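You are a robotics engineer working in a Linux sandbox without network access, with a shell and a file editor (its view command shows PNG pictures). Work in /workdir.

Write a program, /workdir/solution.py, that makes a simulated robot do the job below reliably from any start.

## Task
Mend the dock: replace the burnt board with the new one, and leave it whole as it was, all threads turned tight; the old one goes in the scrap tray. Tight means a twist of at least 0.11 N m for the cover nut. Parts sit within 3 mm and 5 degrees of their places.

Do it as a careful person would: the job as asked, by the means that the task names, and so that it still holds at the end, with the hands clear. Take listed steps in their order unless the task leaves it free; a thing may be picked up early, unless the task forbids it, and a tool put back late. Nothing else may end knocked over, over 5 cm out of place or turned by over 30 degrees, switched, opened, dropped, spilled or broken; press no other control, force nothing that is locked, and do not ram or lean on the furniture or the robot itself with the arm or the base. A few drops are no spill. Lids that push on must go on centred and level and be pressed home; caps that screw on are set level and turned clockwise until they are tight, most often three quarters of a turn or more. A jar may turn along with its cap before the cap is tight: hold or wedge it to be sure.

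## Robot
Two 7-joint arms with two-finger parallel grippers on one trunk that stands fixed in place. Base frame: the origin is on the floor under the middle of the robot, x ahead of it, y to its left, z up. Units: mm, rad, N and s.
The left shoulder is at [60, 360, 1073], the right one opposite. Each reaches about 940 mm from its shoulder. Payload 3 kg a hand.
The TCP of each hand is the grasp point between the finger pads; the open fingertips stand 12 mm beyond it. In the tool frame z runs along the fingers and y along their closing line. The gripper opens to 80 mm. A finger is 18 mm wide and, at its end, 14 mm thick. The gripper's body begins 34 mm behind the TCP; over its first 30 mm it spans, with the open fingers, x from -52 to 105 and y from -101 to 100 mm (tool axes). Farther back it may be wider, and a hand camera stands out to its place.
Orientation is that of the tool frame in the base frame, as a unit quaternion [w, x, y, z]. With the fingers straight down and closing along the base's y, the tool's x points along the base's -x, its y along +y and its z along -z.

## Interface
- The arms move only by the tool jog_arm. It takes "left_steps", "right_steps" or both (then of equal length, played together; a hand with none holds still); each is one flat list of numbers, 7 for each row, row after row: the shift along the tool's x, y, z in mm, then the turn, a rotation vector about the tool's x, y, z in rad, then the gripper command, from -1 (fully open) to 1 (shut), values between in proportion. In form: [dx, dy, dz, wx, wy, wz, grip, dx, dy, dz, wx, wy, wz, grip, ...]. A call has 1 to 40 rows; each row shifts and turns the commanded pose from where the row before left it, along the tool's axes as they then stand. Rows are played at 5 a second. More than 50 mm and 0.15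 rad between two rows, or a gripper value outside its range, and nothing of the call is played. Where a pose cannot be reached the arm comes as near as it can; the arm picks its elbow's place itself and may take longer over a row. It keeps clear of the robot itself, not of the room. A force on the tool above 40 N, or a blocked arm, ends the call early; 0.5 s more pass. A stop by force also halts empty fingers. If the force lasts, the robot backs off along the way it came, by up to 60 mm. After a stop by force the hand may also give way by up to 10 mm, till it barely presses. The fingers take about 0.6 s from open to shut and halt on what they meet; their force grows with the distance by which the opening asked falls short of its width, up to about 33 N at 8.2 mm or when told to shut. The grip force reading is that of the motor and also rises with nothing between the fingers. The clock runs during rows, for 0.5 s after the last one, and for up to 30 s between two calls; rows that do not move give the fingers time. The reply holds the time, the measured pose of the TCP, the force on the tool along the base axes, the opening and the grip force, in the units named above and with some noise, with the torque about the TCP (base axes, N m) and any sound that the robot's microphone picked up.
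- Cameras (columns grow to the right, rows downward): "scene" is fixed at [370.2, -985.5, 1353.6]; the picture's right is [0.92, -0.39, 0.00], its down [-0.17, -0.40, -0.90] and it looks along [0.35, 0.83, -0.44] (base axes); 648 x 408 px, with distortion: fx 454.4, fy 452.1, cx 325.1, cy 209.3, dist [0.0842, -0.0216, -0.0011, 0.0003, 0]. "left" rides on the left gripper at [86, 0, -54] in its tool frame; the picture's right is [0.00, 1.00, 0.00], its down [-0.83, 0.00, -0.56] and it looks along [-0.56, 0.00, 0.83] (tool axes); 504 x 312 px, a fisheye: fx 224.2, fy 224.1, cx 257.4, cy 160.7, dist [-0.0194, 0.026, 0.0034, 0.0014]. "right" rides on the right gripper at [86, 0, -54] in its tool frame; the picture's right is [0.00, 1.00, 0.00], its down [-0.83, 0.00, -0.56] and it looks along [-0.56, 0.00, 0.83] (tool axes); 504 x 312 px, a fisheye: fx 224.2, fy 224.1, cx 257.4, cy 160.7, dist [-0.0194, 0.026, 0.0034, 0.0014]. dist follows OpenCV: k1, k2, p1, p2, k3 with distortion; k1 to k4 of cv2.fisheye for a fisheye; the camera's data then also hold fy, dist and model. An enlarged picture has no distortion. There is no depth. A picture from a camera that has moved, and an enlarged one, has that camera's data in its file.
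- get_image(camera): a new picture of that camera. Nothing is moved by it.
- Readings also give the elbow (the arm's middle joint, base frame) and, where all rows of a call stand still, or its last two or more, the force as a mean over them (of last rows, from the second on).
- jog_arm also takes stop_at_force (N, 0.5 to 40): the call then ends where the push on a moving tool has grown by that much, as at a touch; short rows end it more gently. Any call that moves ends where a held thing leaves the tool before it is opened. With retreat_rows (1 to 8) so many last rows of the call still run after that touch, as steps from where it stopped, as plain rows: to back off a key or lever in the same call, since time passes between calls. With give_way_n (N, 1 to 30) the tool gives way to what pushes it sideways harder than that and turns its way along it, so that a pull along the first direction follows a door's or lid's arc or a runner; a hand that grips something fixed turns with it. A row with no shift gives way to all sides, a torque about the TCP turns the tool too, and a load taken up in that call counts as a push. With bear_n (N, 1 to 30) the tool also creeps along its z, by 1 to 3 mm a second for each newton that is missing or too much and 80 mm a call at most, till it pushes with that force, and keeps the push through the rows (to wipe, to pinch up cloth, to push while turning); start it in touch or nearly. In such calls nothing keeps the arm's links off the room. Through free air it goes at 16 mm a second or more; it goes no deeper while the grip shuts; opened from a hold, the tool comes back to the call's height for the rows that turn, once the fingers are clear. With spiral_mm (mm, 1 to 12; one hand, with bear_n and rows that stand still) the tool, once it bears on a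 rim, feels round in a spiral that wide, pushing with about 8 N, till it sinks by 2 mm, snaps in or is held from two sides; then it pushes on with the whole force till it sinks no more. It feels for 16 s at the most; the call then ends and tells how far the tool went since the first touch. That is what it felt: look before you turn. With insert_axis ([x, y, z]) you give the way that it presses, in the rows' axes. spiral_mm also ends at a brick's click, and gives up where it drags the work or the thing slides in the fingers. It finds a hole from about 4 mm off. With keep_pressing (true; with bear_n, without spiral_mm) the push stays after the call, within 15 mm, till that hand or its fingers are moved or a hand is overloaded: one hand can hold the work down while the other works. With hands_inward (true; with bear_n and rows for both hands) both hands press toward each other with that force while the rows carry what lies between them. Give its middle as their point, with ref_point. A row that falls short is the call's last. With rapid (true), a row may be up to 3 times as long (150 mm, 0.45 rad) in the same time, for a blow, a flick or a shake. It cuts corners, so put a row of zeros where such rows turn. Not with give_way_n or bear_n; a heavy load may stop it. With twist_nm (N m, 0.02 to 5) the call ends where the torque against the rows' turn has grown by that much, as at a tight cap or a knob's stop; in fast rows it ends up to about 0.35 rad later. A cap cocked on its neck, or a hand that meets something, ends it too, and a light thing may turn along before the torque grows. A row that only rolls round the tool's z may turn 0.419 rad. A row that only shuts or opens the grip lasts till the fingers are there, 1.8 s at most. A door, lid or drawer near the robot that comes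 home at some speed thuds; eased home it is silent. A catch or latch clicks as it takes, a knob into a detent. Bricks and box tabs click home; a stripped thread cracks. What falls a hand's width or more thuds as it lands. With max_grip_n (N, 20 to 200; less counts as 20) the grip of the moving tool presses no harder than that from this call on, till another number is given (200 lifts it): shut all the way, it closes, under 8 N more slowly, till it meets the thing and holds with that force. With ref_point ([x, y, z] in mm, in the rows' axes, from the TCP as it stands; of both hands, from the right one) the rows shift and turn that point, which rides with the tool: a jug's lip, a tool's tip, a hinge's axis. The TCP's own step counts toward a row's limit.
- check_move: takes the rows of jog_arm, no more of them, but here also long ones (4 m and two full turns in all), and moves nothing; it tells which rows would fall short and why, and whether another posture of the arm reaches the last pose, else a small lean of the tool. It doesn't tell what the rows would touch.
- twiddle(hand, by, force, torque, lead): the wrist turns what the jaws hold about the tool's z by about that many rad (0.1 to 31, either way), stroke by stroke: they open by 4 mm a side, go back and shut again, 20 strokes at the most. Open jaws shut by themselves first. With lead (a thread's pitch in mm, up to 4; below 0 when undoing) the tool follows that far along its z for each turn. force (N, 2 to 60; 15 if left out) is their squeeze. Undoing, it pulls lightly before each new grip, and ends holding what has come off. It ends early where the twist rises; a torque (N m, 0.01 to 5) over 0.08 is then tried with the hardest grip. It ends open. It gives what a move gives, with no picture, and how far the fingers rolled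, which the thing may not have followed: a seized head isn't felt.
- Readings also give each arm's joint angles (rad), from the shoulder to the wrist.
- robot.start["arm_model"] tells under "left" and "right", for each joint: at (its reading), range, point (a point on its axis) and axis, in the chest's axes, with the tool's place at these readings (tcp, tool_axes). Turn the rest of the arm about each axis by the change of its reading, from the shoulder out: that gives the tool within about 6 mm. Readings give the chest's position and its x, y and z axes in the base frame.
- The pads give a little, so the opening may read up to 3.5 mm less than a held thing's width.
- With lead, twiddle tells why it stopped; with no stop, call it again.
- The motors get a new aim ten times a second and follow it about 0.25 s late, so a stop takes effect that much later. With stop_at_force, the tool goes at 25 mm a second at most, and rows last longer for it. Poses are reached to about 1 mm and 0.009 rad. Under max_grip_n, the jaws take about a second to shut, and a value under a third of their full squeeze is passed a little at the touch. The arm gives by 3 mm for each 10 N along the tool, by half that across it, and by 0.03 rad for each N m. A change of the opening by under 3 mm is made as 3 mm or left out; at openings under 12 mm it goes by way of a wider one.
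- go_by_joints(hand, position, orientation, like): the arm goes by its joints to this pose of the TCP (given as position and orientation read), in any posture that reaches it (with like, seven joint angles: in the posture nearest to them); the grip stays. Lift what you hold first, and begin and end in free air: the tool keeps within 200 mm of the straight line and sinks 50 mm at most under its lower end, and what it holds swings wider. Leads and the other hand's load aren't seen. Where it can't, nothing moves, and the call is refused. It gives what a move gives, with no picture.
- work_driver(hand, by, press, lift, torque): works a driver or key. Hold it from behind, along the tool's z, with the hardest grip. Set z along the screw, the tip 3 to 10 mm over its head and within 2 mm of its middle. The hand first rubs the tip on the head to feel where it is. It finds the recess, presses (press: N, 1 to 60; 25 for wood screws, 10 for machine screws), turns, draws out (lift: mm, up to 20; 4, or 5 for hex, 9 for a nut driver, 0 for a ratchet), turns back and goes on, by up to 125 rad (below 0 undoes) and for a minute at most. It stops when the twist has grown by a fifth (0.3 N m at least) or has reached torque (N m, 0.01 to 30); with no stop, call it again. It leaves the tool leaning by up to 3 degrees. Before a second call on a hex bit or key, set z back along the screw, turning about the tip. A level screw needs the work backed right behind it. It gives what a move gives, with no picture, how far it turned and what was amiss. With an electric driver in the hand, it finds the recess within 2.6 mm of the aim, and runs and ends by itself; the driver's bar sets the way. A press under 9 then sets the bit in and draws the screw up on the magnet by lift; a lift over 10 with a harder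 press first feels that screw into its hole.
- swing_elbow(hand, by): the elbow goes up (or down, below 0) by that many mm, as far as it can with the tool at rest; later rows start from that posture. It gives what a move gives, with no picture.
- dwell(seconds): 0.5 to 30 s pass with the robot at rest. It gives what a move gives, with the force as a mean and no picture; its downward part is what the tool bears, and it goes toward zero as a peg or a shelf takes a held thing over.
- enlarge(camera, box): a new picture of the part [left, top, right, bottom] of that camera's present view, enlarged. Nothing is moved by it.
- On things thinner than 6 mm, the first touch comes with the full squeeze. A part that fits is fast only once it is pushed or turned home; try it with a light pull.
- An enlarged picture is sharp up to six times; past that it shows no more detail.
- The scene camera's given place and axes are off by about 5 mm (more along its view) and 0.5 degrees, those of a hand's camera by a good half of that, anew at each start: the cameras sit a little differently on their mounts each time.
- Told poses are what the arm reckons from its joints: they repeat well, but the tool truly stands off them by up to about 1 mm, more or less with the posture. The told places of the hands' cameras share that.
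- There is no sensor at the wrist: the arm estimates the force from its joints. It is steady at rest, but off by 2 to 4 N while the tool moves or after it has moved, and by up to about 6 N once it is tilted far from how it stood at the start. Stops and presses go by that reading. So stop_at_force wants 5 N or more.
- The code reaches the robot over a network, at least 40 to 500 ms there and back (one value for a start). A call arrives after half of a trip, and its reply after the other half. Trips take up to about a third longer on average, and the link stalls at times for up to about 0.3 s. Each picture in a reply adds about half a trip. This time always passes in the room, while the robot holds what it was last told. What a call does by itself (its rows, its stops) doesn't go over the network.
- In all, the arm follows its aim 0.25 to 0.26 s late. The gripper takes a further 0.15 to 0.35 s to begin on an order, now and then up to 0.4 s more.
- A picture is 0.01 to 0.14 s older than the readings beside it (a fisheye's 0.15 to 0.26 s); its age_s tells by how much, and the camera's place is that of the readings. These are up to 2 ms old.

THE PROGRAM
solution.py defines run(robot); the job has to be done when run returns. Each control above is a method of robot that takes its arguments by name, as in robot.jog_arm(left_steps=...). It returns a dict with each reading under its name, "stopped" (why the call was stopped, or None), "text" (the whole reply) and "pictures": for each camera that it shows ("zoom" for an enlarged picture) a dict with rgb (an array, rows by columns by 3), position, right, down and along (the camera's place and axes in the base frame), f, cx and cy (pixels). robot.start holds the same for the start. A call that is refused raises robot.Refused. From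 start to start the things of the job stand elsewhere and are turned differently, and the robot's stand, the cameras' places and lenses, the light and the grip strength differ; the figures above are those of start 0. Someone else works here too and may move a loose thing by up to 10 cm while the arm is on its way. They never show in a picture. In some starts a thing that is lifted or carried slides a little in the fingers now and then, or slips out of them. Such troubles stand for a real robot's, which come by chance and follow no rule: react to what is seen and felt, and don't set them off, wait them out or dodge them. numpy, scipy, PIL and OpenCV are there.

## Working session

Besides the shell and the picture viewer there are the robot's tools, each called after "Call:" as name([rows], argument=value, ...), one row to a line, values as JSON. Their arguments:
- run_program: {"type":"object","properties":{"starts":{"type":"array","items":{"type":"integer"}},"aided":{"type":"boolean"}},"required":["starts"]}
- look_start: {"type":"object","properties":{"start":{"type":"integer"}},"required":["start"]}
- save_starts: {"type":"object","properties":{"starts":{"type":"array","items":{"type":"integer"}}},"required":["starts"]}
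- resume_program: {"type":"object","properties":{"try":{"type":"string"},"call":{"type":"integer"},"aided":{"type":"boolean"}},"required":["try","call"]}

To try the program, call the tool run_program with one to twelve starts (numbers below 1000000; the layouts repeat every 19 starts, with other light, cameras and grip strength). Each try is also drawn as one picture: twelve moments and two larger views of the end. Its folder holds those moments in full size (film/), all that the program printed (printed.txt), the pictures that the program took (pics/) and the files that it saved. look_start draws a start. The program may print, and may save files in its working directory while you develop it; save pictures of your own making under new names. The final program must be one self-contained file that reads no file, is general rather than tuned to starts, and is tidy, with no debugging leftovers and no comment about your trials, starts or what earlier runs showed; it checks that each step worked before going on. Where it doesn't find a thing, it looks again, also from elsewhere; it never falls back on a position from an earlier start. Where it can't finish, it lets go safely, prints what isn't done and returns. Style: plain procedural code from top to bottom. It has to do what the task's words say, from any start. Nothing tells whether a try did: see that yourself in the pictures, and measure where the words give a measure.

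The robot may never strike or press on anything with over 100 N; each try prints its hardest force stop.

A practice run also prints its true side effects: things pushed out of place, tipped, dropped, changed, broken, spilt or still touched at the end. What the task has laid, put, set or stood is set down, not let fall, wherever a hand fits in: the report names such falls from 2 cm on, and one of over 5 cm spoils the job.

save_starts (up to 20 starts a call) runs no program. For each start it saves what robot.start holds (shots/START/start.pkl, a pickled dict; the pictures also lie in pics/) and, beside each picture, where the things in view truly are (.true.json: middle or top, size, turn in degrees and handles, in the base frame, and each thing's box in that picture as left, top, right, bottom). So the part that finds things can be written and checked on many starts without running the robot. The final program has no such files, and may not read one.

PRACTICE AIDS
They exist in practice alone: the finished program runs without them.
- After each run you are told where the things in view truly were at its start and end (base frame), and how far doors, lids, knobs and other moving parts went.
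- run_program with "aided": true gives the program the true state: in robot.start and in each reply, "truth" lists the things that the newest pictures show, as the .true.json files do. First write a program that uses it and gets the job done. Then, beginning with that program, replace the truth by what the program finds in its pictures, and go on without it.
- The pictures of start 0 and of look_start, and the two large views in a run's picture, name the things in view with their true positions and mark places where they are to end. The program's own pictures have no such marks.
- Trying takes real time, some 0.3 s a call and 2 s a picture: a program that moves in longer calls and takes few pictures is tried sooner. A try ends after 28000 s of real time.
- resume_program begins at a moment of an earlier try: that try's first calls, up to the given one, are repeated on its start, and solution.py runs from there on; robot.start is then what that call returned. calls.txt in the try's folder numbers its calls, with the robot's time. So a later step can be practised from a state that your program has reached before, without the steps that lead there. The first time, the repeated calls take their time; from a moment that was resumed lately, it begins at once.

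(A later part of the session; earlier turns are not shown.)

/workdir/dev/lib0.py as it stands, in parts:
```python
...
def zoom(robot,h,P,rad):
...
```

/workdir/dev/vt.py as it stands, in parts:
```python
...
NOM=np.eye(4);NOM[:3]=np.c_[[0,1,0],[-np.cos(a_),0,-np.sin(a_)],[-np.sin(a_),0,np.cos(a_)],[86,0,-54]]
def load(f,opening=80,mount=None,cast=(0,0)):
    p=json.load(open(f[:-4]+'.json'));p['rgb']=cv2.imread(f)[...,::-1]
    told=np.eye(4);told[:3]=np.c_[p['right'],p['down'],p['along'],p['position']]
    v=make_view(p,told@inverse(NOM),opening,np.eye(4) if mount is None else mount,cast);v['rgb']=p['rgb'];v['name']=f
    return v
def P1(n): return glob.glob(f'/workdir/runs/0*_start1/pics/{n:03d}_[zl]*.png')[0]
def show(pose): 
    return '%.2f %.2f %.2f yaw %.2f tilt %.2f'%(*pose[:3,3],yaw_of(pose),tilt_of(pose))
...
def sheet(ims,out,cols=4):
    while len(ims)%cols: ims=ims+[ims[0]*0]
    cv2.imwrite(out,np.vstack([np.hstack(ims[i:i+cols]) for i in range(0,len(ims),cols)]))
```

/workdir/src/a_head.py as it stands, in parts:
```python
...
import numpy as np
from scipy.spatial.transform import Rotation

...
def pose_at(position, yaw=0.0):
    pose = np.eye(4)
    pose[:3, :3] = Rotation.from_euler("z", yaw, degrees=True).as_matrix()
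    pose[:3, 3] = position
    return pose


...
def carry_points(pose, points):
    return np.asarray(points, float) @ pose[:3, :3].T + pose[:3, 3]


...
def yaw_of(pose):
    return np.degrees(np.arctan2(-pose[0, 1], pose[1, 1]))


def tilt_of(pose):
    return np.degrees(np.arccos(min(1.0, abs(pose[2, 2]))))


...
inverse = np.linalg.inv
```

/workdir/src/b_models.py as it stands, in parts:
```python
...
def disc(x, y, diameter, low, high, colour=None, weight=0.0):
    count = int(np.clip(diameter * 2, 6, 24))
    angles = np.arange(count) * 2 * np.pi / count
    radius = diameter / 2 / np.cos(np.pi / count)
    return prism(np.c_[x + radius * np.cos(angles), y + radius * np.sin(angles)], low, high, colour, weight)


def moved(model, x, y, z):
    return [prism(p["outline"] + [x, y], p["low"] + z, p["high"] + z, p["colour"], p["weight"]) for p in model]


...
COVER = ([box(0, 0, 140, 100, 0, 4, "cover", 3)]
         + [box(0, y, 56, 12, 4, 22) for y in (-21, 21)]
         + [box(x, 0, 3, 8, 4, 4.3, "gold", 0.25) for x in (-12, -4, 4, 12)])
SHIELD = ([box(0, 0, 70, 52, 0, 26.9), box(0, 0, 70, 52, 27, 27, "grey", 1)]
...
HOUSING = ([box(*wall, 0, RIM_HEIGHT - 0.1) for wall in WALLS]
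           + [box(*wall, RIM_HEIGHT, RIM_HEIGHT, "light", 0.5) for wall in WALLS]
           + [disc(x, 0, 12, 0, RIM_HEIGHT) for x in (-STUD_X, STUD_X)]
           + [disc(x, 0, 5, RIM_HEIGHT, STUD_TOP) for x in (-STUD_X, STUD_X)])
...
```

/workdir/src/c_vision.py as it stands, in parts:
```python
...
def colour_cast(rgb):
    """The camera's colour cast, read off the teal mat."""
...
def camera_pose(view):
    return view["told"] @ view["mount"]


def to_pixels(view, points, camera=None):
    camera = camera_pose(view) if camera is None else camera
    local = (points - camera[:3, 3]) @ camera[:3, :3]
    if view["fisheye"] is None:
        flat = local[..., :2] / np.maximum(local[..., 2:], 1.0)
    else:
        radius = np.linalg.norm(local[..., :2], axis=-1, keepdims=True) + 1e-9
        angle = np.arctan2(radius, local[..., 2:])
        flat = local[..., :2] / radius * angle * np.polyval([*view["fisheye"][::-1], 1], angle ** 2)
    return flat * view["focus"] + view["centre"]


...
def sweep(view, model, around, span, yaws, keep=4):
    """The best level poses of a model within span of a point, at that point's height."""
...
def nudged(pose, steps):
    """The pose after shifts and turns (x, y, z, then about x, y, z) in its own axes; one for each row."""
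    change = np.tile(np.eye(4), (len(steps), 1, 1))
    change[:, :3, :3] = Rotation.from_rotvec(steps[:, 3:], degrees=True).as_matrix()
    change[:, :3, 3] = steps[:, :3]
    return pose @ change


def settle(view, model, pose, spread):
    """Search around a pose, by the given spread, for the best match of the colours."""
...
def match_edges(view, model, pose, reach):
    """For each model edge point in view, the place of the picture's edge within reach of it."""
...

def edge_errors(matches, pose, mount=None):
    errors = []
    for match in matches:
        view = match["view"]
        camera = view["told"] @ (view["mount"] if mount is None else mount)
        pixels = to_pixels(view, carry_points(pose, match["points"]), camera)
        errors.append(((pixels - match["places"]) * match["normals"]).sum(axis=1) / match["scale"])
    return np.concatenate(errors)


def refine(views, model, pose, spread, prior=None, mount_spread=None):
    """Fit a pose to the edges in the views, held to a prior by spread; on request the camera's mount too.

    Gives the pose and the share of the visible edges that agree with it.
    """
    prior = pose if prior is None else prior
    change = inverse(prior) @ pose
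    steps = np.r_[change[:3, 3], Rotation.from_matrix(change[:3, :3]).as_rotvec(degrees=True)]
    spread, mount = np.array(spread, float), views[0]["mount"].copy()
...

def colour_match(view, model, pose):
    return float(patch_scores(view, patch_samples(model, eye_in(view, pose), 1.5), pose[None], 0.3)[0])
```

View /tmp/m/a.png

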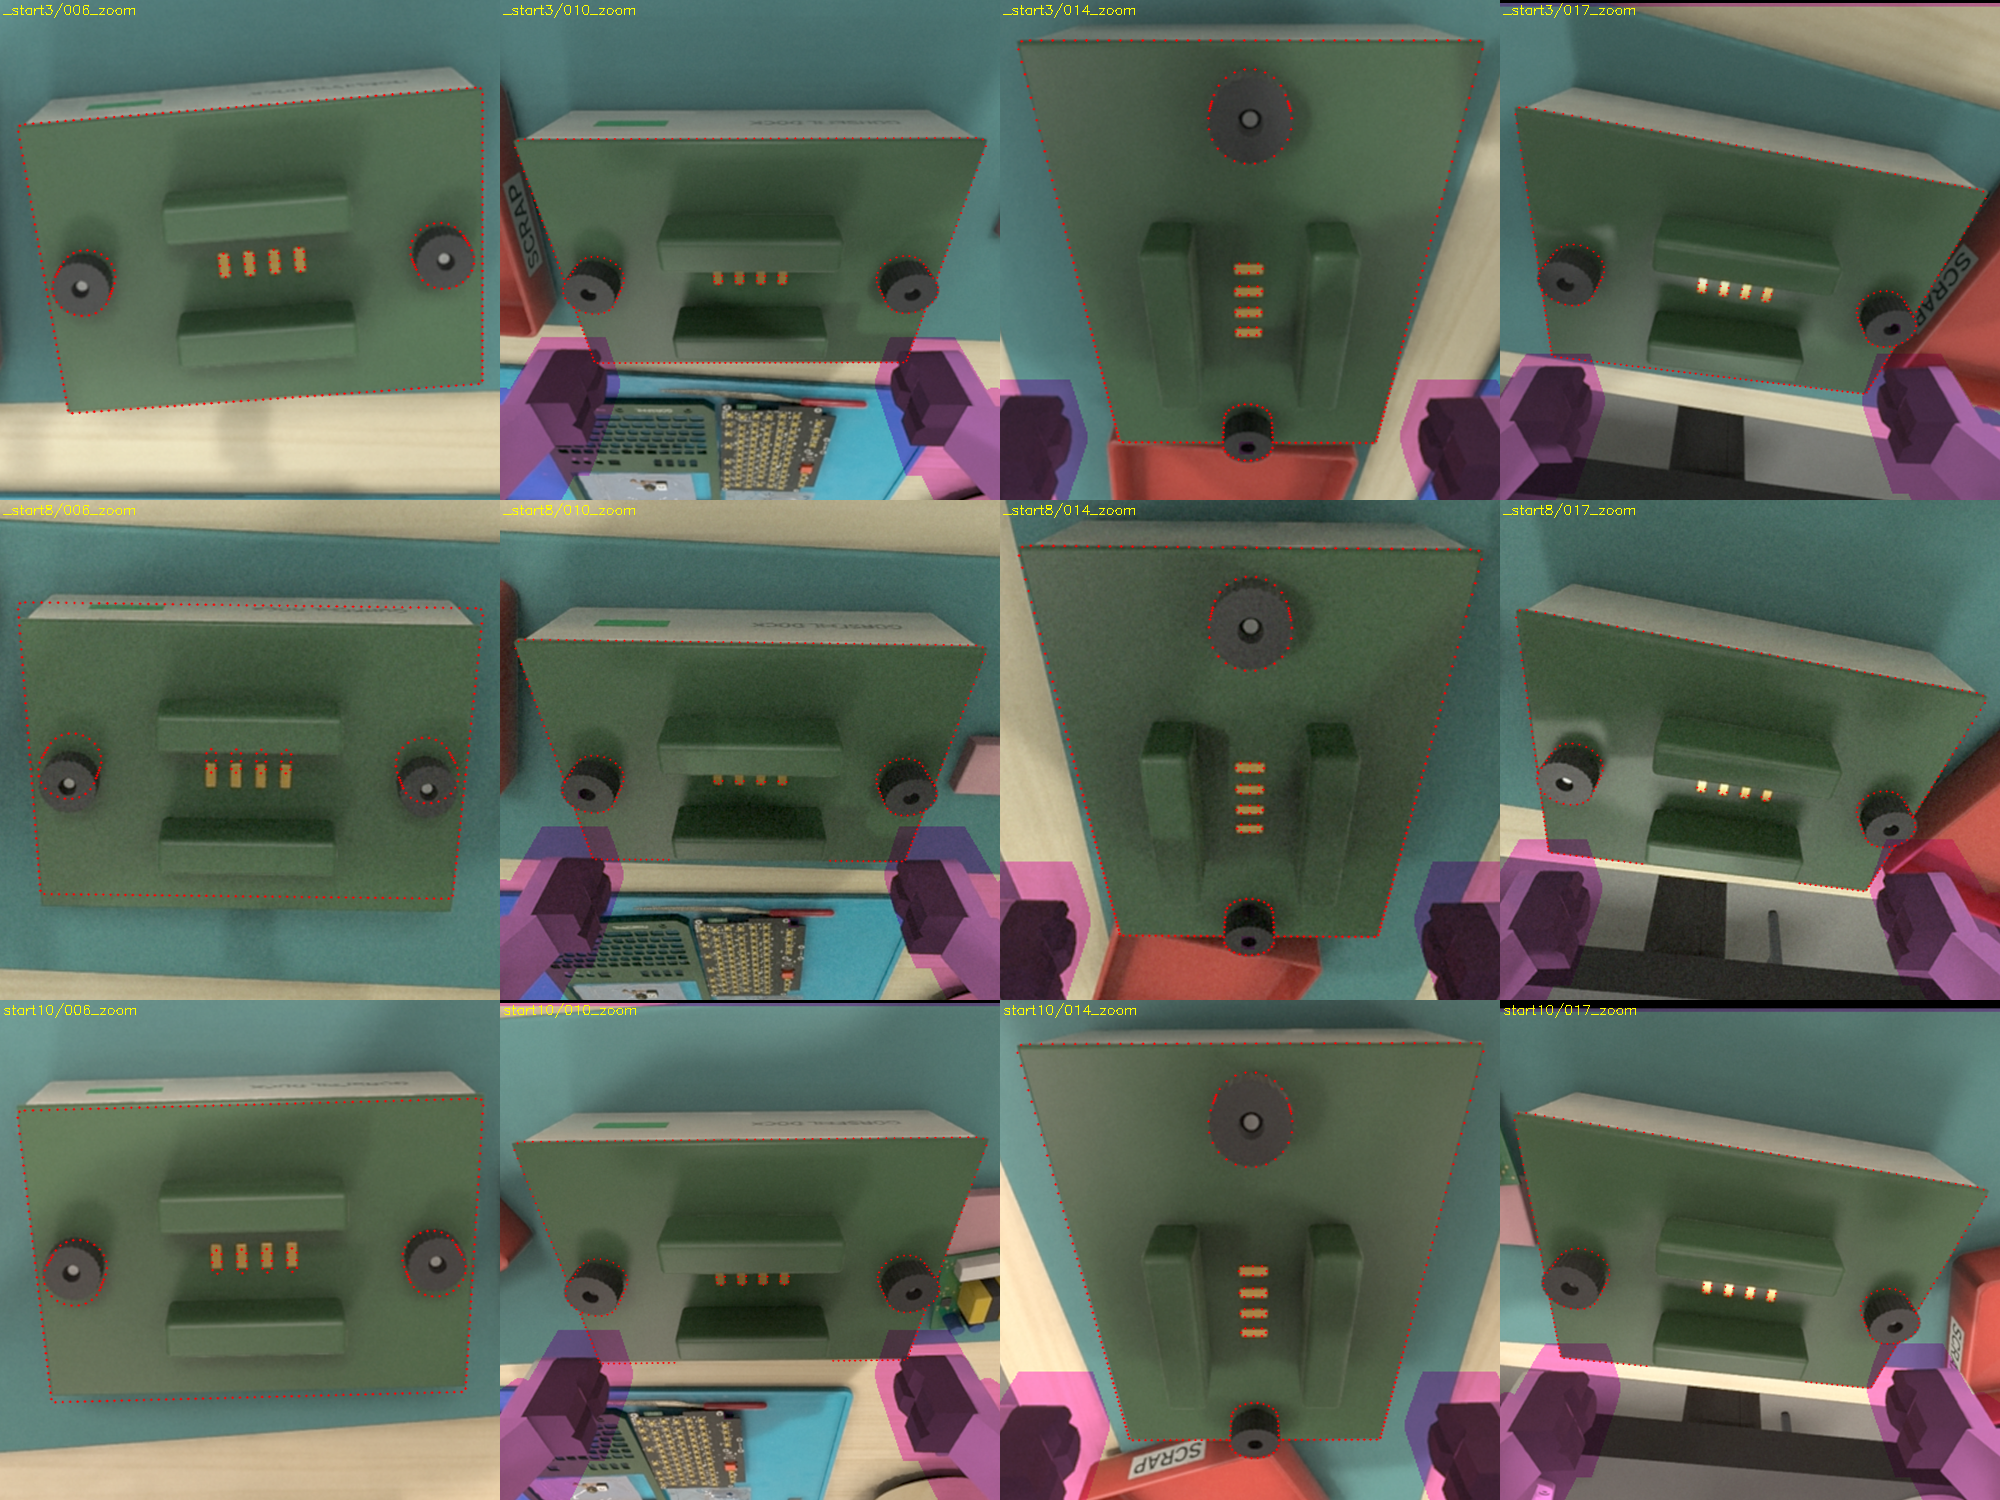

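```bash
cd /workdir; python3 - <<'E'
s=open('src/c_vision.py').read()
i=s.index('def refine(');j=s.index('def colour_match')
s=s[:i]+'''def solve(matches, errors_at, steps, spread, tolerance):
    """Robust least squares on edge errors, with the unknowns held toward zero by their spread."""
    trust, spread = np.concatenate([match["trust"] for match in matches]), np.array(spread, float)
    for _ in range(4):
        errors = errors_at(steps)
        slopes = np.array([errors_at(steps + 0.01 * unit) - errors for unit in np.eye(len(steps))]).T / 0.01
        weights = trust / (1 + (errors / tolerance) ** 2) * 2000 * len(matches) / len(trust)
        steps = steps - np.linalg.solve(slopes.T * weights @ slopes + np.diag(spread ** -2),
                                        slopes.T @ (weights * errors) + steps / spread ** 2)
    return steps


def refine(views, model, pose, spread, prior=None):
    """Fit a pose to the edges in the views. Gives it with the share of the visible edges that agree."""
    prior = pose if prior is None else prior
    change = inverse(prior) @ pose
    steps = np.r_[change[:3, 3], Rotation.from_matrix(change[:3, :3]).as_rotvec(degrees=True)]
    for reach in (2.0, 1.2, 0.8):
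        matches = [match_edges(view, model, pose, reach) for view in views]
        trust = np.concatenate([match["trust"] for match in matches])
        if len(trust) < 6:
            return pose, 0.0
        pixel = 1 / min(match["scale"] for match in matches)
        steps = solve(matches, lambda values: edge_errors(matches, nudged(prior, values[None])[0]),
                      steps, spread, max(reach / 4, pixel / 2))
        pose = nudged(prior, steps[None])[0]
    agree = trust * (np.abs(edge_errors(matches, pose)) < max(0.4, pixel))
    return pose, agree.mean() * min(1.0, max(match["share"] for match in matches) / 0.3)


def solve_mount(views, poses, model):
    """The camera's true mount and the pose of one level thing, from its fits in several views."""
    matches = [match_edges(view, model, pose, 0.8) for view, pose in zip(views, poses)]
    prior, steps = pose_at(poses[0][:3, 3], yaw_of(poses[0])), np.zeros(12)

    def unpack(values):
        return nudged(prior, values[None, :6])[0], nudged(np.eye(4), values[None, 6:])[0]

    for tolerance in (10.0, 2.0, 0.5):
        steps = solve(matches, lambda values: edge_errors(matches, *unpack(values)), steps,
                      [20, 20, 20, 0.1, 0.1, 5, 4, 4, 5, 0.4, 0.4, 0.4], tolerance)
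    return *unpack(steps), np.median(np.abs(edge_errors(matches, *unpack(steps))))


'''+s[j:]
open('src/c_vision.py','w').write(s)
E
cat > dev/t1.py <<'E'
exec(open('/workdir/dev/vt.py').read())
CLOSED=COVER+moved(NUT[:1],56,0,4)+moved(NUT[:1],-56,0,4)
def cal(vs,model,cs):
    P=[]
    for v,c in zip(vs,cs):
        ps=sweep(v,model,c,40,np.arange(-180,0,6.),2)
        p=settle(v,model,ps[0],[3,3,5,.3,.3,3]);q,a=refine([v],model,p,[5,5,5,1,1,5]);P.append(q)
        if a<0.7: print('low',v['name'],a,show(q))
    return P
if __name__=='__main__':
  for s in (3,8,10,15):
    fs=sorted(glob.glob(f'runs/011_start{s}/pics/0[01]*_zoom.png'))
    cast=colour_cast(cv2.imread(sorted(glob.glob(f'runs/011_start{s}/pics/00[34]_[lr]*.png'))[0])[...,::-1])
    vs=[load(f,80,None,cast) for f in fs[3:6]+[fs[1]]]
    P=cal(vs,CLOSED,[vs[1]['tool'][:3,3]*[1,1,0]+[0,0,893]]*4)
    for n in(3,4):
        q2,M,e=solve_mount(vs[:n],P[:n],CLOSED)
        print(s,show(q2),round(e,3),M[:3,3],Rotation.from_matrix(M[:3,:3]).as_rotvec(degrees=True),(NOM[:3,:3]@M[:3,3]))
  for f in sorted(glob.glob('runs/00[34]_start1/pics/*zoom.png')):
    v=load(f);print(f,v['tool'][:3,3],round(yaw_of(v['tool'])),round(tilt_of(v['tool'])),v['focus'][0])
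E
python3 dev/t1.py
```

```text
3 744.21 137.06 895.73 yaw -85.08 tilt 0.17 0.148 [-0.13  2.66  1.7 ] [-0.01 -0.02 -0.02] [-3.16 -0.13 -0.09]
3 744.22 137.05 890.21 yaw -85.20 tilt 0.13 0.148 [ 0.11 -0.46  6.29] [-0.02 -0.1   0.05] [-3.16  0.11  5.46]
8 720.91 21.67 893.93 yaw -90.70 tilt 0.16 0.161 [ 1.29 -5.17 -0.53] [-0.4  -0.1  -0.05] [4.57 1.29 2.48]
8 720.92 21.65 890.95 yaw -90.42 tilt 0.13 0.148 [ 0.88 -6.83  1.96] [-0.39  0.05 -0.31] [4.54 0.88 5.47]
10 628.33 68.42 894.45 yaw -88.41 tilt 0.21 0.16 [-0.12  0.01  8.22] [0.05 0.51 0.08] [-4.63 -0.12  6.79]
10 628.32 68.41 892.30 yaw -89.05 tilt 0.09 0.167 [ 0.96 -1.54 10.01] [-0.12  0.08  0.55] [-4.36  0.96  9.15]
15 777.95 -33.66 890.53 yaw -91.61 tilt 0.02 0.113 [ 0.27 -2.74 -2.09] [-0.26  0.01  0.03] [ 3.45  0.27 -0.18]
15 777.94 -33.66 890.47 yaw -92.05 tilt 0.03 0.101 [ 0.98 -2.89 -2.03] [-0.31 -0.25  0.42] [ 3.53  0.98 -0.05]
runs/003_start1/pics/003_zoom.png [ 653.01  141.89 1001.75] 0 0 388.5
runs/003_start1/pics/007_zoom.png [704.83 142.34 998.44] 0 31 421.2
runs/003_start1/pics/009_zoom.png [639.76 359.45 961.3 ] 0 0 859.5
runs/003_start1/pics/012_zoom.png [680.3  360.28 939.93] 0 34 711.6
runs/003_start1/pics/015_zoom.png [680.31 360.32 941.16] 60 1 674.5
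runs/003_start1/pics/017_zoom.png [680.54 359.97 940.43] -60 1 673.0
runs/003_start1/pics/020_zoom.png [679.23 360.41 940.46] 0 20 465.1
runs/004_start1/pics/002_zoom.png [658.21 197.   960.29] -5 1 1070.8
runs/004_start1/pics/005_zoom.png [658.24 197.97 925.79] -5 0 832.3
runs/004_start1/pics/008_zoom.png [657.87 197.61 910.75] -5 0 727.3
runs/004_start1/pics/011_zoom.png [658.12 197.39 911.  ] -5 0 727.3
runs/004_start1/pics/015_zoom.png [658.03 197.48 911.24] -5 0 728.4
runs/004_start1/pics/019_zoom.png [657.27 197.29 911.96] -5 0 733.9
runs/004_start1/pics/023_zoom.png [657.27 197.49 912.11] -5 0 741.7
runs/004_start1/pics/027_zoom.png [656.93 197.36 912.78] -5 1 741.7
runs/004_start1/pics/031_zoom.png [657.42 197.46 913.22] -5 0 744.2
runs/004_start1/pics/035_zoom.png [657.32 197.39 914.2 ] -5 1 751.8
runs/004_start1/pics/039_zoom.png [657.18 197.78 914.65] -4 1 753.0
```

```bash
cd /workdir; cat >> dev/vt.py <<'E'
def ortho(v,pose,z,span,res=10,gam=0.7):
    sx,sy=span
    X,Y=np.meshgrid(np.arange(-sx*res,sx*res+1)/res,np.arange(sy*res,-sy*res-1,-1)/res)
    px=to_pixels(v,carry_points(pose,np.stack([X,Y,X*0+z],-1)))
    im=cv2.remap(v['rgb'][...,::-1].copy(),px.astype(np.float32),None,cv2.INTER_CUBIC)
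    im=(255*(im/255.)**gam).astype(np.uint8)
    for x in range(-(sx//5)*5,sx+1,5):
        for y in range(-(sy//5)*5,sy+1,5):
            cv2.circle(im,(int((x+sx)*res),int((sy-y)*res)),2 if x%10==0 and y%10==0 else 1,(0,0,255) if x and y else (255,255,0),-1)
    return im
def resid(vs,model,poses):
    out={}
    for v,pose in zip(vs,poses):
        m=match_edges(v,model,pose,1.2);e=-edge_errors([m],pose)
        for p,ee,t in zip(m['points'],e,m['trust']):
            if t<0.5: continue
            for k,s in enumerate(model):
                d=s['planes'][:-2,:3]@p-s['planes'][:-2,3]
                if s['weight'] and abs(d.max())<0.01 and s['low']-.001<=p[2]<=s['high']+.001:
                    n=s['normals'][d.argmax()];side=['+x','+y','-x','-y'][int(np.round(np.arctan2(n[1],n[0])/np.pi*2))%4]
                    lv='T' if abs(p[2]-s['high'])<.001 else 'B' if abs(p[2]-s['low'])<.001 else 'V'
                    out.setdefault((k if len(model)<30 or k<2 else 2,s['colour']),{}).setdefault(side+lv if lv!='V' else 'V',[]).append(ee)
    for k in sorted(out): print('  ',k,' '.join('%s %.2f(%d)'%(a,np.median(b),len(b)) for a,b in sorted(out[k].items())))
E
cat > dev/t2.py <<'E'
exec(open('/workdir/dev/t1.py').read().split('if __name__')[0])
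for s in (3,15):
    fs=sorted(glob.glob(f'runs/011_start{s}/pics/0[01]*_zoom.png'))
    vs=[load(f,80) for f in fs[3:6]]
    P=cal(vs,CLOSED,[vs[1]['tool'][:3,3]*[1,1,0]+[0,0,893]]*4)
    resid(vs,CLOSED,P)
vs=[load(P1(n)) for n in (3,7)];P=cal(vs,CLOSED,[[653,141,893]]*2);print([show(p) for p in P])
resid(vs,CLOSED,P)
a=ortho(vs[1],P[1],4,(75,55),6);b=ortho(vs[1],P[1],22,(75,55),6)
cv2.imwrite('/tmp/m/a.png',np.hstack([a,b]))
E
python3 dev/t2.py
```

```text
   (0, 'cover') +xT 0.01(81) +yB -0.02(56) +yT -0.09(90) -xB 0.02(40) -xT -0.01(62) -yB -0.01(56) -yT -0.07(104) V 0.30(6)
   (3, 'gold') +xB 0.04(2) +xT 0.44(4) +yT 0.19(2) -xB -0.07(4) -xT 0.27(2) -yT 0.15(2)
   (4, 'gold') +xB 0.09(2) +xT 0.29(4) +yT 0.20(2) -xB -0.14(4) -xT 0.14(2) -yT 0.07(2)
   (5, 'gold') +xT 0.28(7) +yT 0.18(2) -xB 0.03(7) -yT 0.17(2)
   (6, 'gold') +xT 0.30(7) +yT 0.14(2) -xB -0.08(7) -yT 0.09(2)
   (7, 'black') +xT 0.20(16) +yB -1.03(3) +yT -0.04(9) -xB 0.00(1) -xT -0.07(2) -yB -0.83(1) -yT -0.04(9) V 0.16(21)
   (8, 'black') +xT -0.13(9) +yB -0.11(3) +yT 0.04(10) -xB -0.63(5) -xT 0.34(11) -yB -0.91(3) -yT -0.01(10) V 0.49(24)
   (0, 'cover') +xB 0.05(40) +xT -0.01(63) +yB -0.02(56) +yT -0.04(73) -xT -0.02(89) -yB -0.00(56) -yT -0.05(97) V 0.41(6)
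   (3, 'gold') +xB -0.22(7) +yT 0.11(2) -xT 0.17(7) -yT 0.02(2)
   (4, 'gold') +xB -0.15(7) +yT 0.14(2) -xT 0.14(7) -yT -0.01(2)
   (5, 'gold') +xB -0.30(5) +xT 0.13(2) +yT 0.10(2) -xB 0.03(2) -xT 0.18(5) -yT -0.06(2)
   (6, 'gold') +xB -0.26(5) +xT 0.21(2) +yT 0.09(2) -xB -0.04(2) -xT 0.19(5) -yT -0.09(2)
   (7, 'black') +xB -0.34(8) +xT 0.35(10) +yB -0.71(5) +yT -0.00(10) -xB 0.71(1) -xT -0.11(9) -yB -0.78(5) -yT -0.12(10) V 0.30(24)
   (8, 'black') +xB -0.47(1) +xT 0.06(2) +yB -0.47(1) +yT 0.14(9) -xB -0.24(1) -xT 0.30(17) -yB -1.01(1) -yT 0.00(9) V 0.08(22)
['657.77 140.59 890.63 yaw -95.10 tilt 0.53', '656.26 140.81 888.95 yaw -95.15 tilt 0.24']
   (0, 'cover') +xT -0.01(78) +yT -0.03(112) -xT 0.00(76) -yB -0.01(56) -yT -0.09(56) V 0.36(2)
   (3, 'gold') +xB 0.11(6) +yT 0.14(2) -xT 0.23(6) -yB 0.04(1) -yT 0.11(1)
   (4, 'gold') +xB 0.19(6) +yT 0.20(2) -xT 0.13(6) -yB 0.18(1) -yT 0.16(1)
   (5, 'gold') +xB 0.13(3) +xT 0.22(3) +yT 0.25(2) -xB 0.08(3) -xT 0.06(3) -yB 0.07(1) -yT 0.12(1)
   (6, 'gold') +xT 0.23(6) +yT 0.16(2) -xB 0.08(6) -yB 0.04(1) -yT 0.24(1)
   (7, 'black') +xB -0.02(1) +xT 0.30(11) +yB -0.71(3) +yT 0.10(9) -xB -0.94(7) -xT -0.03(1) -yB -0.72(5) -yT 0.17(4) V 0.25(19)
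   (8, 'black') +xB -0.89(6) +xT -0.01(1) +yB -0.66(3) +yT 0.05(9) -xT 0.22(12) -yB -0.52(5) -yT 0.04(4) V 0.24(20)
```

View /tmp/m/a.png

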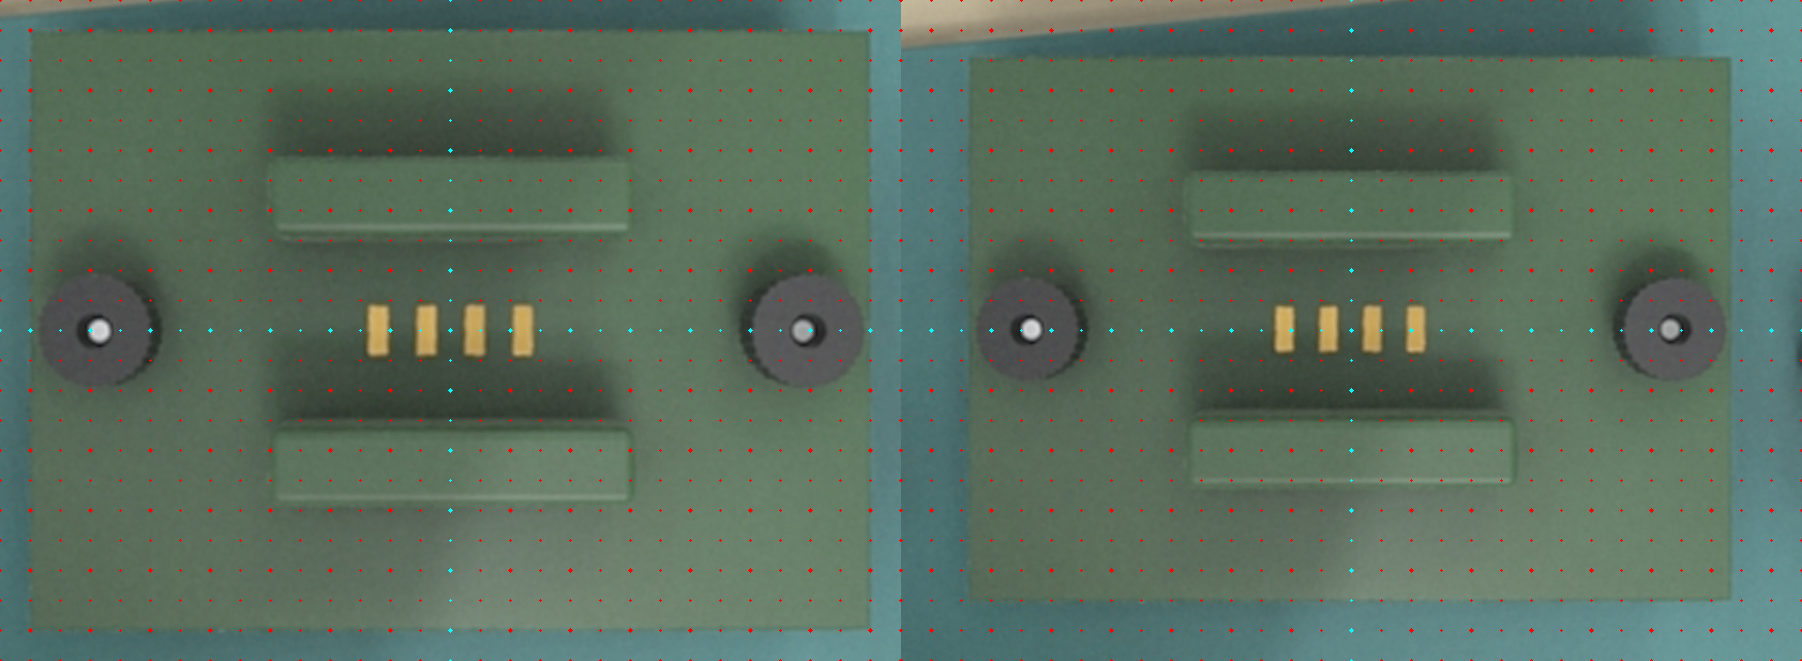

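```bash
cd /workdir; sed -i 's/box(0, y, 56, 12, 4, 22) for y in (-21, 21)/box(0, y, 55, 12, 4, 22) for y in (-20.5, 20.5)/; s/box(x, 0, 3, 8, 4, 4.3, "gold"/box(x, 0, 3.2, 8.2, 4, 4.5, "gold"/' src/b_models.py; cat > dev/t3.py <<'E'
exec(open('/workdir/dev/t1.py').read().split('if __name__')[0])
vs=[load(P1(n),60) for n in (195,199,208,204)]
P=cal(vs,HOUSING,[[652,141,858]]*4);print([show(p) for p in P])
resid(vs,HOUSING,P)
for n in (3,4):
    q,M,e=solve_mount(vs[:n],P[:n],HOUSING);print(show(q),e,NOM[:3,:3]@M[:3,3],Rotation.from_matrix(M[:3,:3]).as_rotvec(degrees=True))
np.save('dev/M1.npy',M);np.save('dev/H1.npy',q)
for v in vs: v['mount']=M
ims=[ortho(vs[3],q,10,(42,32),10),ortho(vs[2],q,10,(42,32),10),ortho(vs[3],q,35,(84,64),5),ortho(vs[2],q,35,(84,64),5)]
sheet(ims,'/tmp/m/a.png',2)
E
python3 dev/t3.py
```

```text
low /workdir/runs/009_start1/pics/204_zoom.png 0.6034778049768291 674.10 122.50 858.26 yaw -5.20 tilt 0.45
['652.60 144.69 857.51 yaw -95.39 tilt 0.35', '656.10 140.68 856.44 yaw -95.25 tilt 0.21', '651.10 138.46 856.79 yaw -95.18 tilt 0.08', '674.10 122.50 858.26 yaw -5.20 tilt 0.45']
   (4, 'light') +yT 0.11(99) -yT 0.07(105)
   (5, 'light') +yT 0.04(155) -yT 0.03(154)
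   (6, 'light') +xT 0.08(96) +yT 1.04(1) -xT 0.11(96)
   (7, 'light') +xT 0.05(133) -xT 0.02(128)
651.95 141.74 859.54 yaw -95.70 tilt 0.66 0.18926790904069654 [ 2.64  1.38 -3.2 ] [ 0.37 -0.3   0.36]
651.99 141.50 896.61 yaw -96.03 tilt 0.66 0.2821956380112923 [  2.72   2.1  -40.28] [ 0.36 -0.57  0.63]
```

View /tmp/m/a.png

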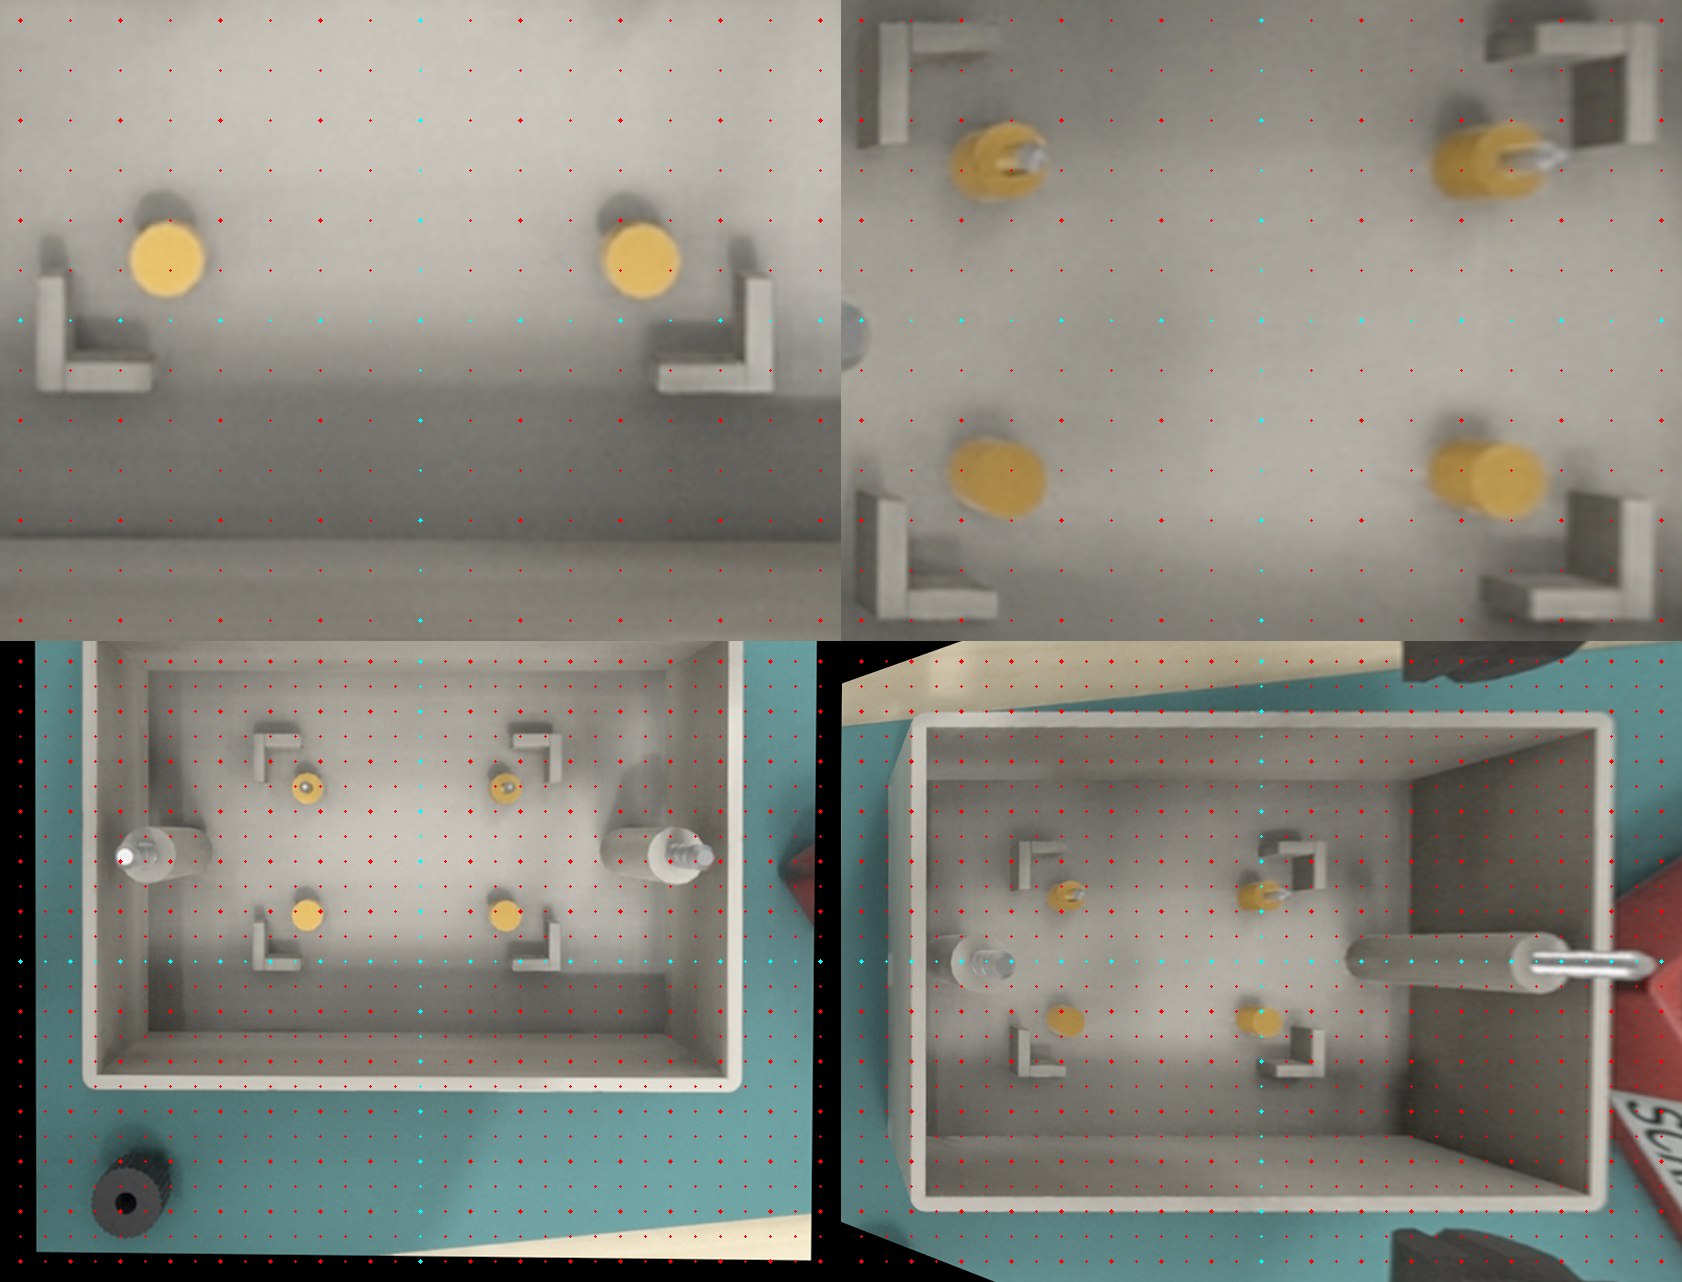

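```bash
cd /workdir; python3 - <<'E'
s=open('src/c_vision.py').read()
i=s.index('def solve(');j=s.index('def colour_match')
s=s[:i]+'''def offset_between(pose, other):
    """The shifts and turns that lead from one pose to another, in the first one's axes."""
    change = inverse(pose) @ other
    return np.r_[change[:3, 3], Rotation.from_matrix(change[:3, :3]).as_rotvec(degrees=True)]


def refine(views, model, pose, spread, prior=None):
    """Fit a pose to the edges in the views. Gives it with the share of the visible edges that agree."""
    prior = pose if prior is None else prior
    steps, stiffness = offset_between(prior, pose), np.array(spread, float) ** -2
    for reach in (2.0, 1.2, 0.8):
        matches = [match_edges(view, model, pose, reach) for view in views]
        trust = np.concatenate([match["trust"] for match in matches])
        if len(trust) < 6:
            return pose, 0.0
        pixel = 1 / min(match["scale"] for match in matches)
        for _ in range(4):
            errors = edge_errors(matches, pose)
            slopes = np.array([edge_errors(matches, near) - errors
                               for near in nudged(prior, steps + 0.01 * np.eye(6))]).T / 0.01
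            weights = trust / (1 + (errors / max(reach / 4, pixel / 2)) ** 2) * 2000 / len(trust)
            steps = steps - np.linalg.solve(slopes.T * weights @ slopes + np.diag(stiffness),
                                            slopes.T @ (weights * errors) + steps * stiffness)
            pose = nudged(prior, steps[None])[0]
    agree = trust * (np.abs(edge_errors(matches, pose)) < max(0.4, pixel))
    return pose, agree.mean() * min(1.0, max(match["share"] for match in matches) / 0.3)


def solve_mount(cameras, poses):
    """The camera's true mount and the pose of one level thing, from its fits in several views."""
    prior = pose_at(poses[0][:3, 3], yaw_of(poses[0]))

    def unpack(values):
        return nudged(prior, values[None, :6])[0], nudged(np.eye(4), values[None, 6:])[0]

    def misfits(values):
        thing, mount = unpack(values)
        return np.array([offset_between(thing, camera @ mount @ inverse(camera) @ pose)
                         for camera, pose in zip(cameras, poses)])

    def weighed(values):
        return np.r_[(misfits(values) / [0.3, 0.3, 0.3, 0.25, 0.25, 0.08]).ravel(),
                     values / [30, 30, 30, 0.1, 0.1, 10, 4, 4, 5, 0.4, 0.4, 0.4]]

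    values = least_squares(weighed, np.zeros(12), loss="soft_l1", f_scale=2.0).x
    return *unpack(values), np.abs(misfits(values)[:, :3]).max()


'''+s[j:]
s=s.replace('''def edge_errors(matches, pose, mount=None):
    errors = []
    for match in matches:
        view = match["view"]
        camera = view["told"] @ (view["mount"] if mount is None else mount)
        pixels = to_pixels(view, carry_points(pose, match["points"]), camera)
''','''def edge_errors(matches, pose):
    errors = []
    for match in matches:
        pixels = to_pixels(match["view"], carry_points(pose, match["points"]))
''').replace('''def to_pixels(view, points, camera=None):
    camera = camera_pose(view) if camera is None else camera
''','''def to_pixels(view, points):
    camera = camera_pose(view)
''')
open('src/c_vision.py','w').write(s)
s=open('src/a_head.py').read().replace('from scipy.spatial','from scipy.optimize import least_squares\nfrom scipy.spatial');open('src/a_head.py','w').write(s)
E
cat > dev/t1.py <<'E'
exec(open('/workdir/dev/vt.py').read())
CLOSED=COVER+moved(NUT[:1],56,0,4)+moved(NUT[:1],-56,0,4)
def cal(vs,model,cs):
    P=[]
    for v,c in zip(vs,cs):
        ps=sweep(v,model,c,30,np.arange(-110,-70,2.),2)
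        p=settle(v,model,ps[0],[3,3,5,.3,.3,3]);q,a=refine([v],model,p,[5,5,5,1,1,5]);P.append(q)
        if a<0.7: print('low',v['name'],a,show(q))
    return P
def rep(vs,P):
    q,M,e=solve_mount([v['told'] for v in vs],P);print(show(q),round(e,2),NOM[:3,:3]@M[:3,3],Rotation.from_matrix(M[:3,:3]).as_rotvec(degrees=True))
    print('    ',*[offset_between(q,v['told']@M@inverse(v['told'])@p) for v,p in zip(vs,P)])
    return q,M
if __name__=='__main__':
  for s in (3,8,10,15):
    fs=sorted(glob.glob(f'runs/011_start{s}/pics/0[01]*_zoom.png'))
    cast=colour_cast(cv2.imread(sorted(glob.glob(f'runs/011_start{s}/pics/00[34]_[lr]*.png'))[0])[...,::-1])
    vs=[load(f,80,None,cast) for f in fs[3:6]+[fs[1]]]
    P=cal(vs,CLOSED,[vs[1]['tool'][:3,3]*[1,1,0]+[0,0,893]]*4)
    rep(vs,P)
  vs=[load(P1(n),60) for n in (195,199,208,204)]
  P=cal(vs,HOUSING,[[652,141,858]]*4)
  q,M=rep(vs,P);np.save('dev/M1.npy',M);np.save('dev/H1.npy',q)
  vs=[load(P1(n),70) for n in (102,104,106)]
  P=cal(vs,HOUSING,[[652,141,858]]*4);rep(vs,P)
E
python3 dev/t1.py
```

```text
744.28 137.09 891.21 yaw -85.09 tilt 0.05 0.29 [-3.1   0.15  4.47] [-0.02 -0.11 -0.07]
     [ 0.01 -0.05 -0.29 -0.03 -0.09 -0.05] [-0.03  0.02  0.21  0.12 -0.28  0.01] [ 0.01 -0.04 -0.07  0.23  0.06  0.07] [ 0.01  0.07  0.14 -0.24  0.01 -0.02]
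720.96 21.57 892.40 yaw -90.60 tilt 0.04 0.22 [4.41 1.01 3.83] [-0.31  0.01 -0.16]
     [-0.02 -0.02  0.08 -0.07 -0.05 -0.02] [-0.08  0.   -0.22  0.05 -0.23  0.03] [ 0.04 -0.06  0.01  0.31  0.01  0.01] [ 0.06  0.08  0.11 -0.28  0.04 -0.02]
628.40 68.42 893.28 yaw -88.74 tilt 0.05 0.25 [-4.36  1.01  8.04] [-0.09  0.07  0.23]
     [ 0.09 -0.21 -0.03  0.04 -0.11 -0.09] [ 0.04  0.18 -0.15 -0.12 -0.22  0.03] [-0.11 -0.06  0.25  0.07  0.1   0.1 ] [-0.02  0.09 -0.06 -0.36  0.14 -0.04]
777.96 -33.58 890.37 yaw -91.89 tilt 0.02 0.19 [ 3.49  0.76 -0.08] [-0.3  -0.19  0.28]
     [ 0.09 -0.03  0.16 -0.01 -0.1  -0.  ] [-0.02  0.06 -0.16 -0.01  0.14 -0.04] [ 0.03 -0.01  0.19  0.02 -0.06 -0.02] [-0.11 -0.02 -0.19 -0.06  0.11  0.07]
652.01 141.70 858.25 yaw -95.53 tilt 0.04 1.29 [ 3.26  1.13 -1.82] [ 0.12 -0.29  0.1 ]
     [ 0.5  -0.04  0.87  0.05  0.15 -0.11] [ 0.29  0.64 -0.16  0.06 -0.06  0.04] [-0.21 -0.25  0.22 -0.17  0.02  0.11] [-0.69 -0.18 -1.29 -0.18  0.02 -0.04]
651.36 142.06 860.13 yaw -95.38 tilt 0.03 0.64 [ 4.09  1.63 -3.23] [-0.02 -0.13 -0.15]
     [-0.64  0.02  0.58  0.04 -0.1   0.21] [ 0.46 -0.1  -0.31 -0.1   0.16 -0.  ] [ 0.07  0.08 -0.15 -0.05  0.09 -0.19]
```

```bash
cd /workdir; cat > dev/t3.py <<'E'
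exec(open('/workdir/dev/t1.py').read().split('if __name__')[0])
M=np.load('dev/M1.npy')
ns=(195,199,208,204)
vs=[load(P1(n),60,M) for n in ns]
P=cal(vs,HOUSING,[[652,141,858]]*4)
BR=[disc(x,y,7.6,4.5,10,'gold',1) for x in(-25,25) for y in(-16,16)]
for v,p in zip(vs,P):
    q,a=refine([v],BR,p,[5,5,5,.2,.2,3],pose_at(p[:3,3],yaw_of(p)));print(v['tool'][:3,3],show(p),'|',show(q),a)
    resid([v],HOUSING,[p])
resid(vs,BR,P)
ims=[ortho(vs[3],P[3],12.5,(42,32),10),ortho(vs[2],P[2],12.5,(42,32),10),ortho(vs[0],P[0],12.5,(42,32),10),ortho(vs[1],P[1],35,(84,64),5)]
sheet(ims,'/tmp/m/a.png',2)
E
python3 dev/t3.py
```

```text
[652.92 140.74 931.53] 651.92 141.21 859.12 yaw -95.64 tilt 0.18 | 652.04 141.72 858.72 yaw -95.58 tilt 0.07 0.7105263157894737
   (4, 'light') +yT 0.08(27) -yT 0.06(33)
   (5, 'light') +yT 0.02(33) -yT 0.02(33)
   (6, 'light') +xT 0.03(37) -xT 0.05(37)
   (7, 'light') +xT 0.09(32) -xT 0.10(29)
[652.81 142.11 929.79] 652.62 141.35 858.08 yaw -95.50 tilt 0.05 | 653.30 141.10 857.86 yaw -95.46 tilt 0.19 0.6264150054831253
   (4, 'light') +yT 0.16(31) -yT 0.15(31)
   (5, 'light') +yT 0.10(53) -yT 0.10(52)
   (6, 'light') +xT 0.09(25) -xT 0.10(26)
   (7, 'light') +xT 0.11(28) -xT 0.12(24)
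[653.97 140.04 930.79] 651.78 141.94 858.46 yaw -95.42 tilt 0.22 | 651.87 141.20 857.90 yaw -95.50 tilt 0.20 0.7111537522494139
   (4, 'light') +yT 0.09(34) -yT 0.04(34)
   (5, 'light') +yT 0.03(33) -yT 0.04(33)
   (6, 'light') +xT 0.12(33) -xT 0.21(32)
   (7, 'light') +xT -0.00(37) -xT -0.02(37)
[700.19 143.01 930.77] 651.90 142.41 856.97 yaw -95.57 tilt 0.20 | 651.94 142.41 857.32 yaw -95.58 tilt 0.01 0.8157894736842105
   (4, 'light') +yT 0.17(30) -yT 0.14(31)
   (5, 'light') +yT 0.03(53) -yT 0.03(53)
   (6, 'light') +xT 0.07(37) -xT 0.12(37)
   (7, 'light') +xT 0.14(35) -xT 0.08(37)
   (0, 'gold') +xB -0.61(10) +xT -0.22(6) +yB -0.41(8) +yT -0.15(8) -xB -0.41(4) -xT -0.11(8) -yB -0.51(6) -yT -0.20(10) V -0.36(16)
   (1, 'gold') +xB -0.49(10) +xT -0.12(4) +yB -0.31(3) +yT 0.03(11) -xB -0.41(4) -xT -0.07(6) -yB -0.54(12) -yT -0.25(4) V -0.36(16)
   (2, 'gold') +xB -0.62(5) +xT 0.01(11) +yB -0.48(8) +yT -0.06(8) -xB -0.62(8) -xT -0.04(4) -yB -0.42(8) -yT -0.06(8) V -0.33(16)
   (3, 'gold') +xB -0.41(5) +xT 0.00(9) +yB -0.37(4) +yT -0.02(9) -xB -0.51(8) -xT -0.08(2) -yB -0.42(11) -yT -0.18(5) V -0.41(16)
```

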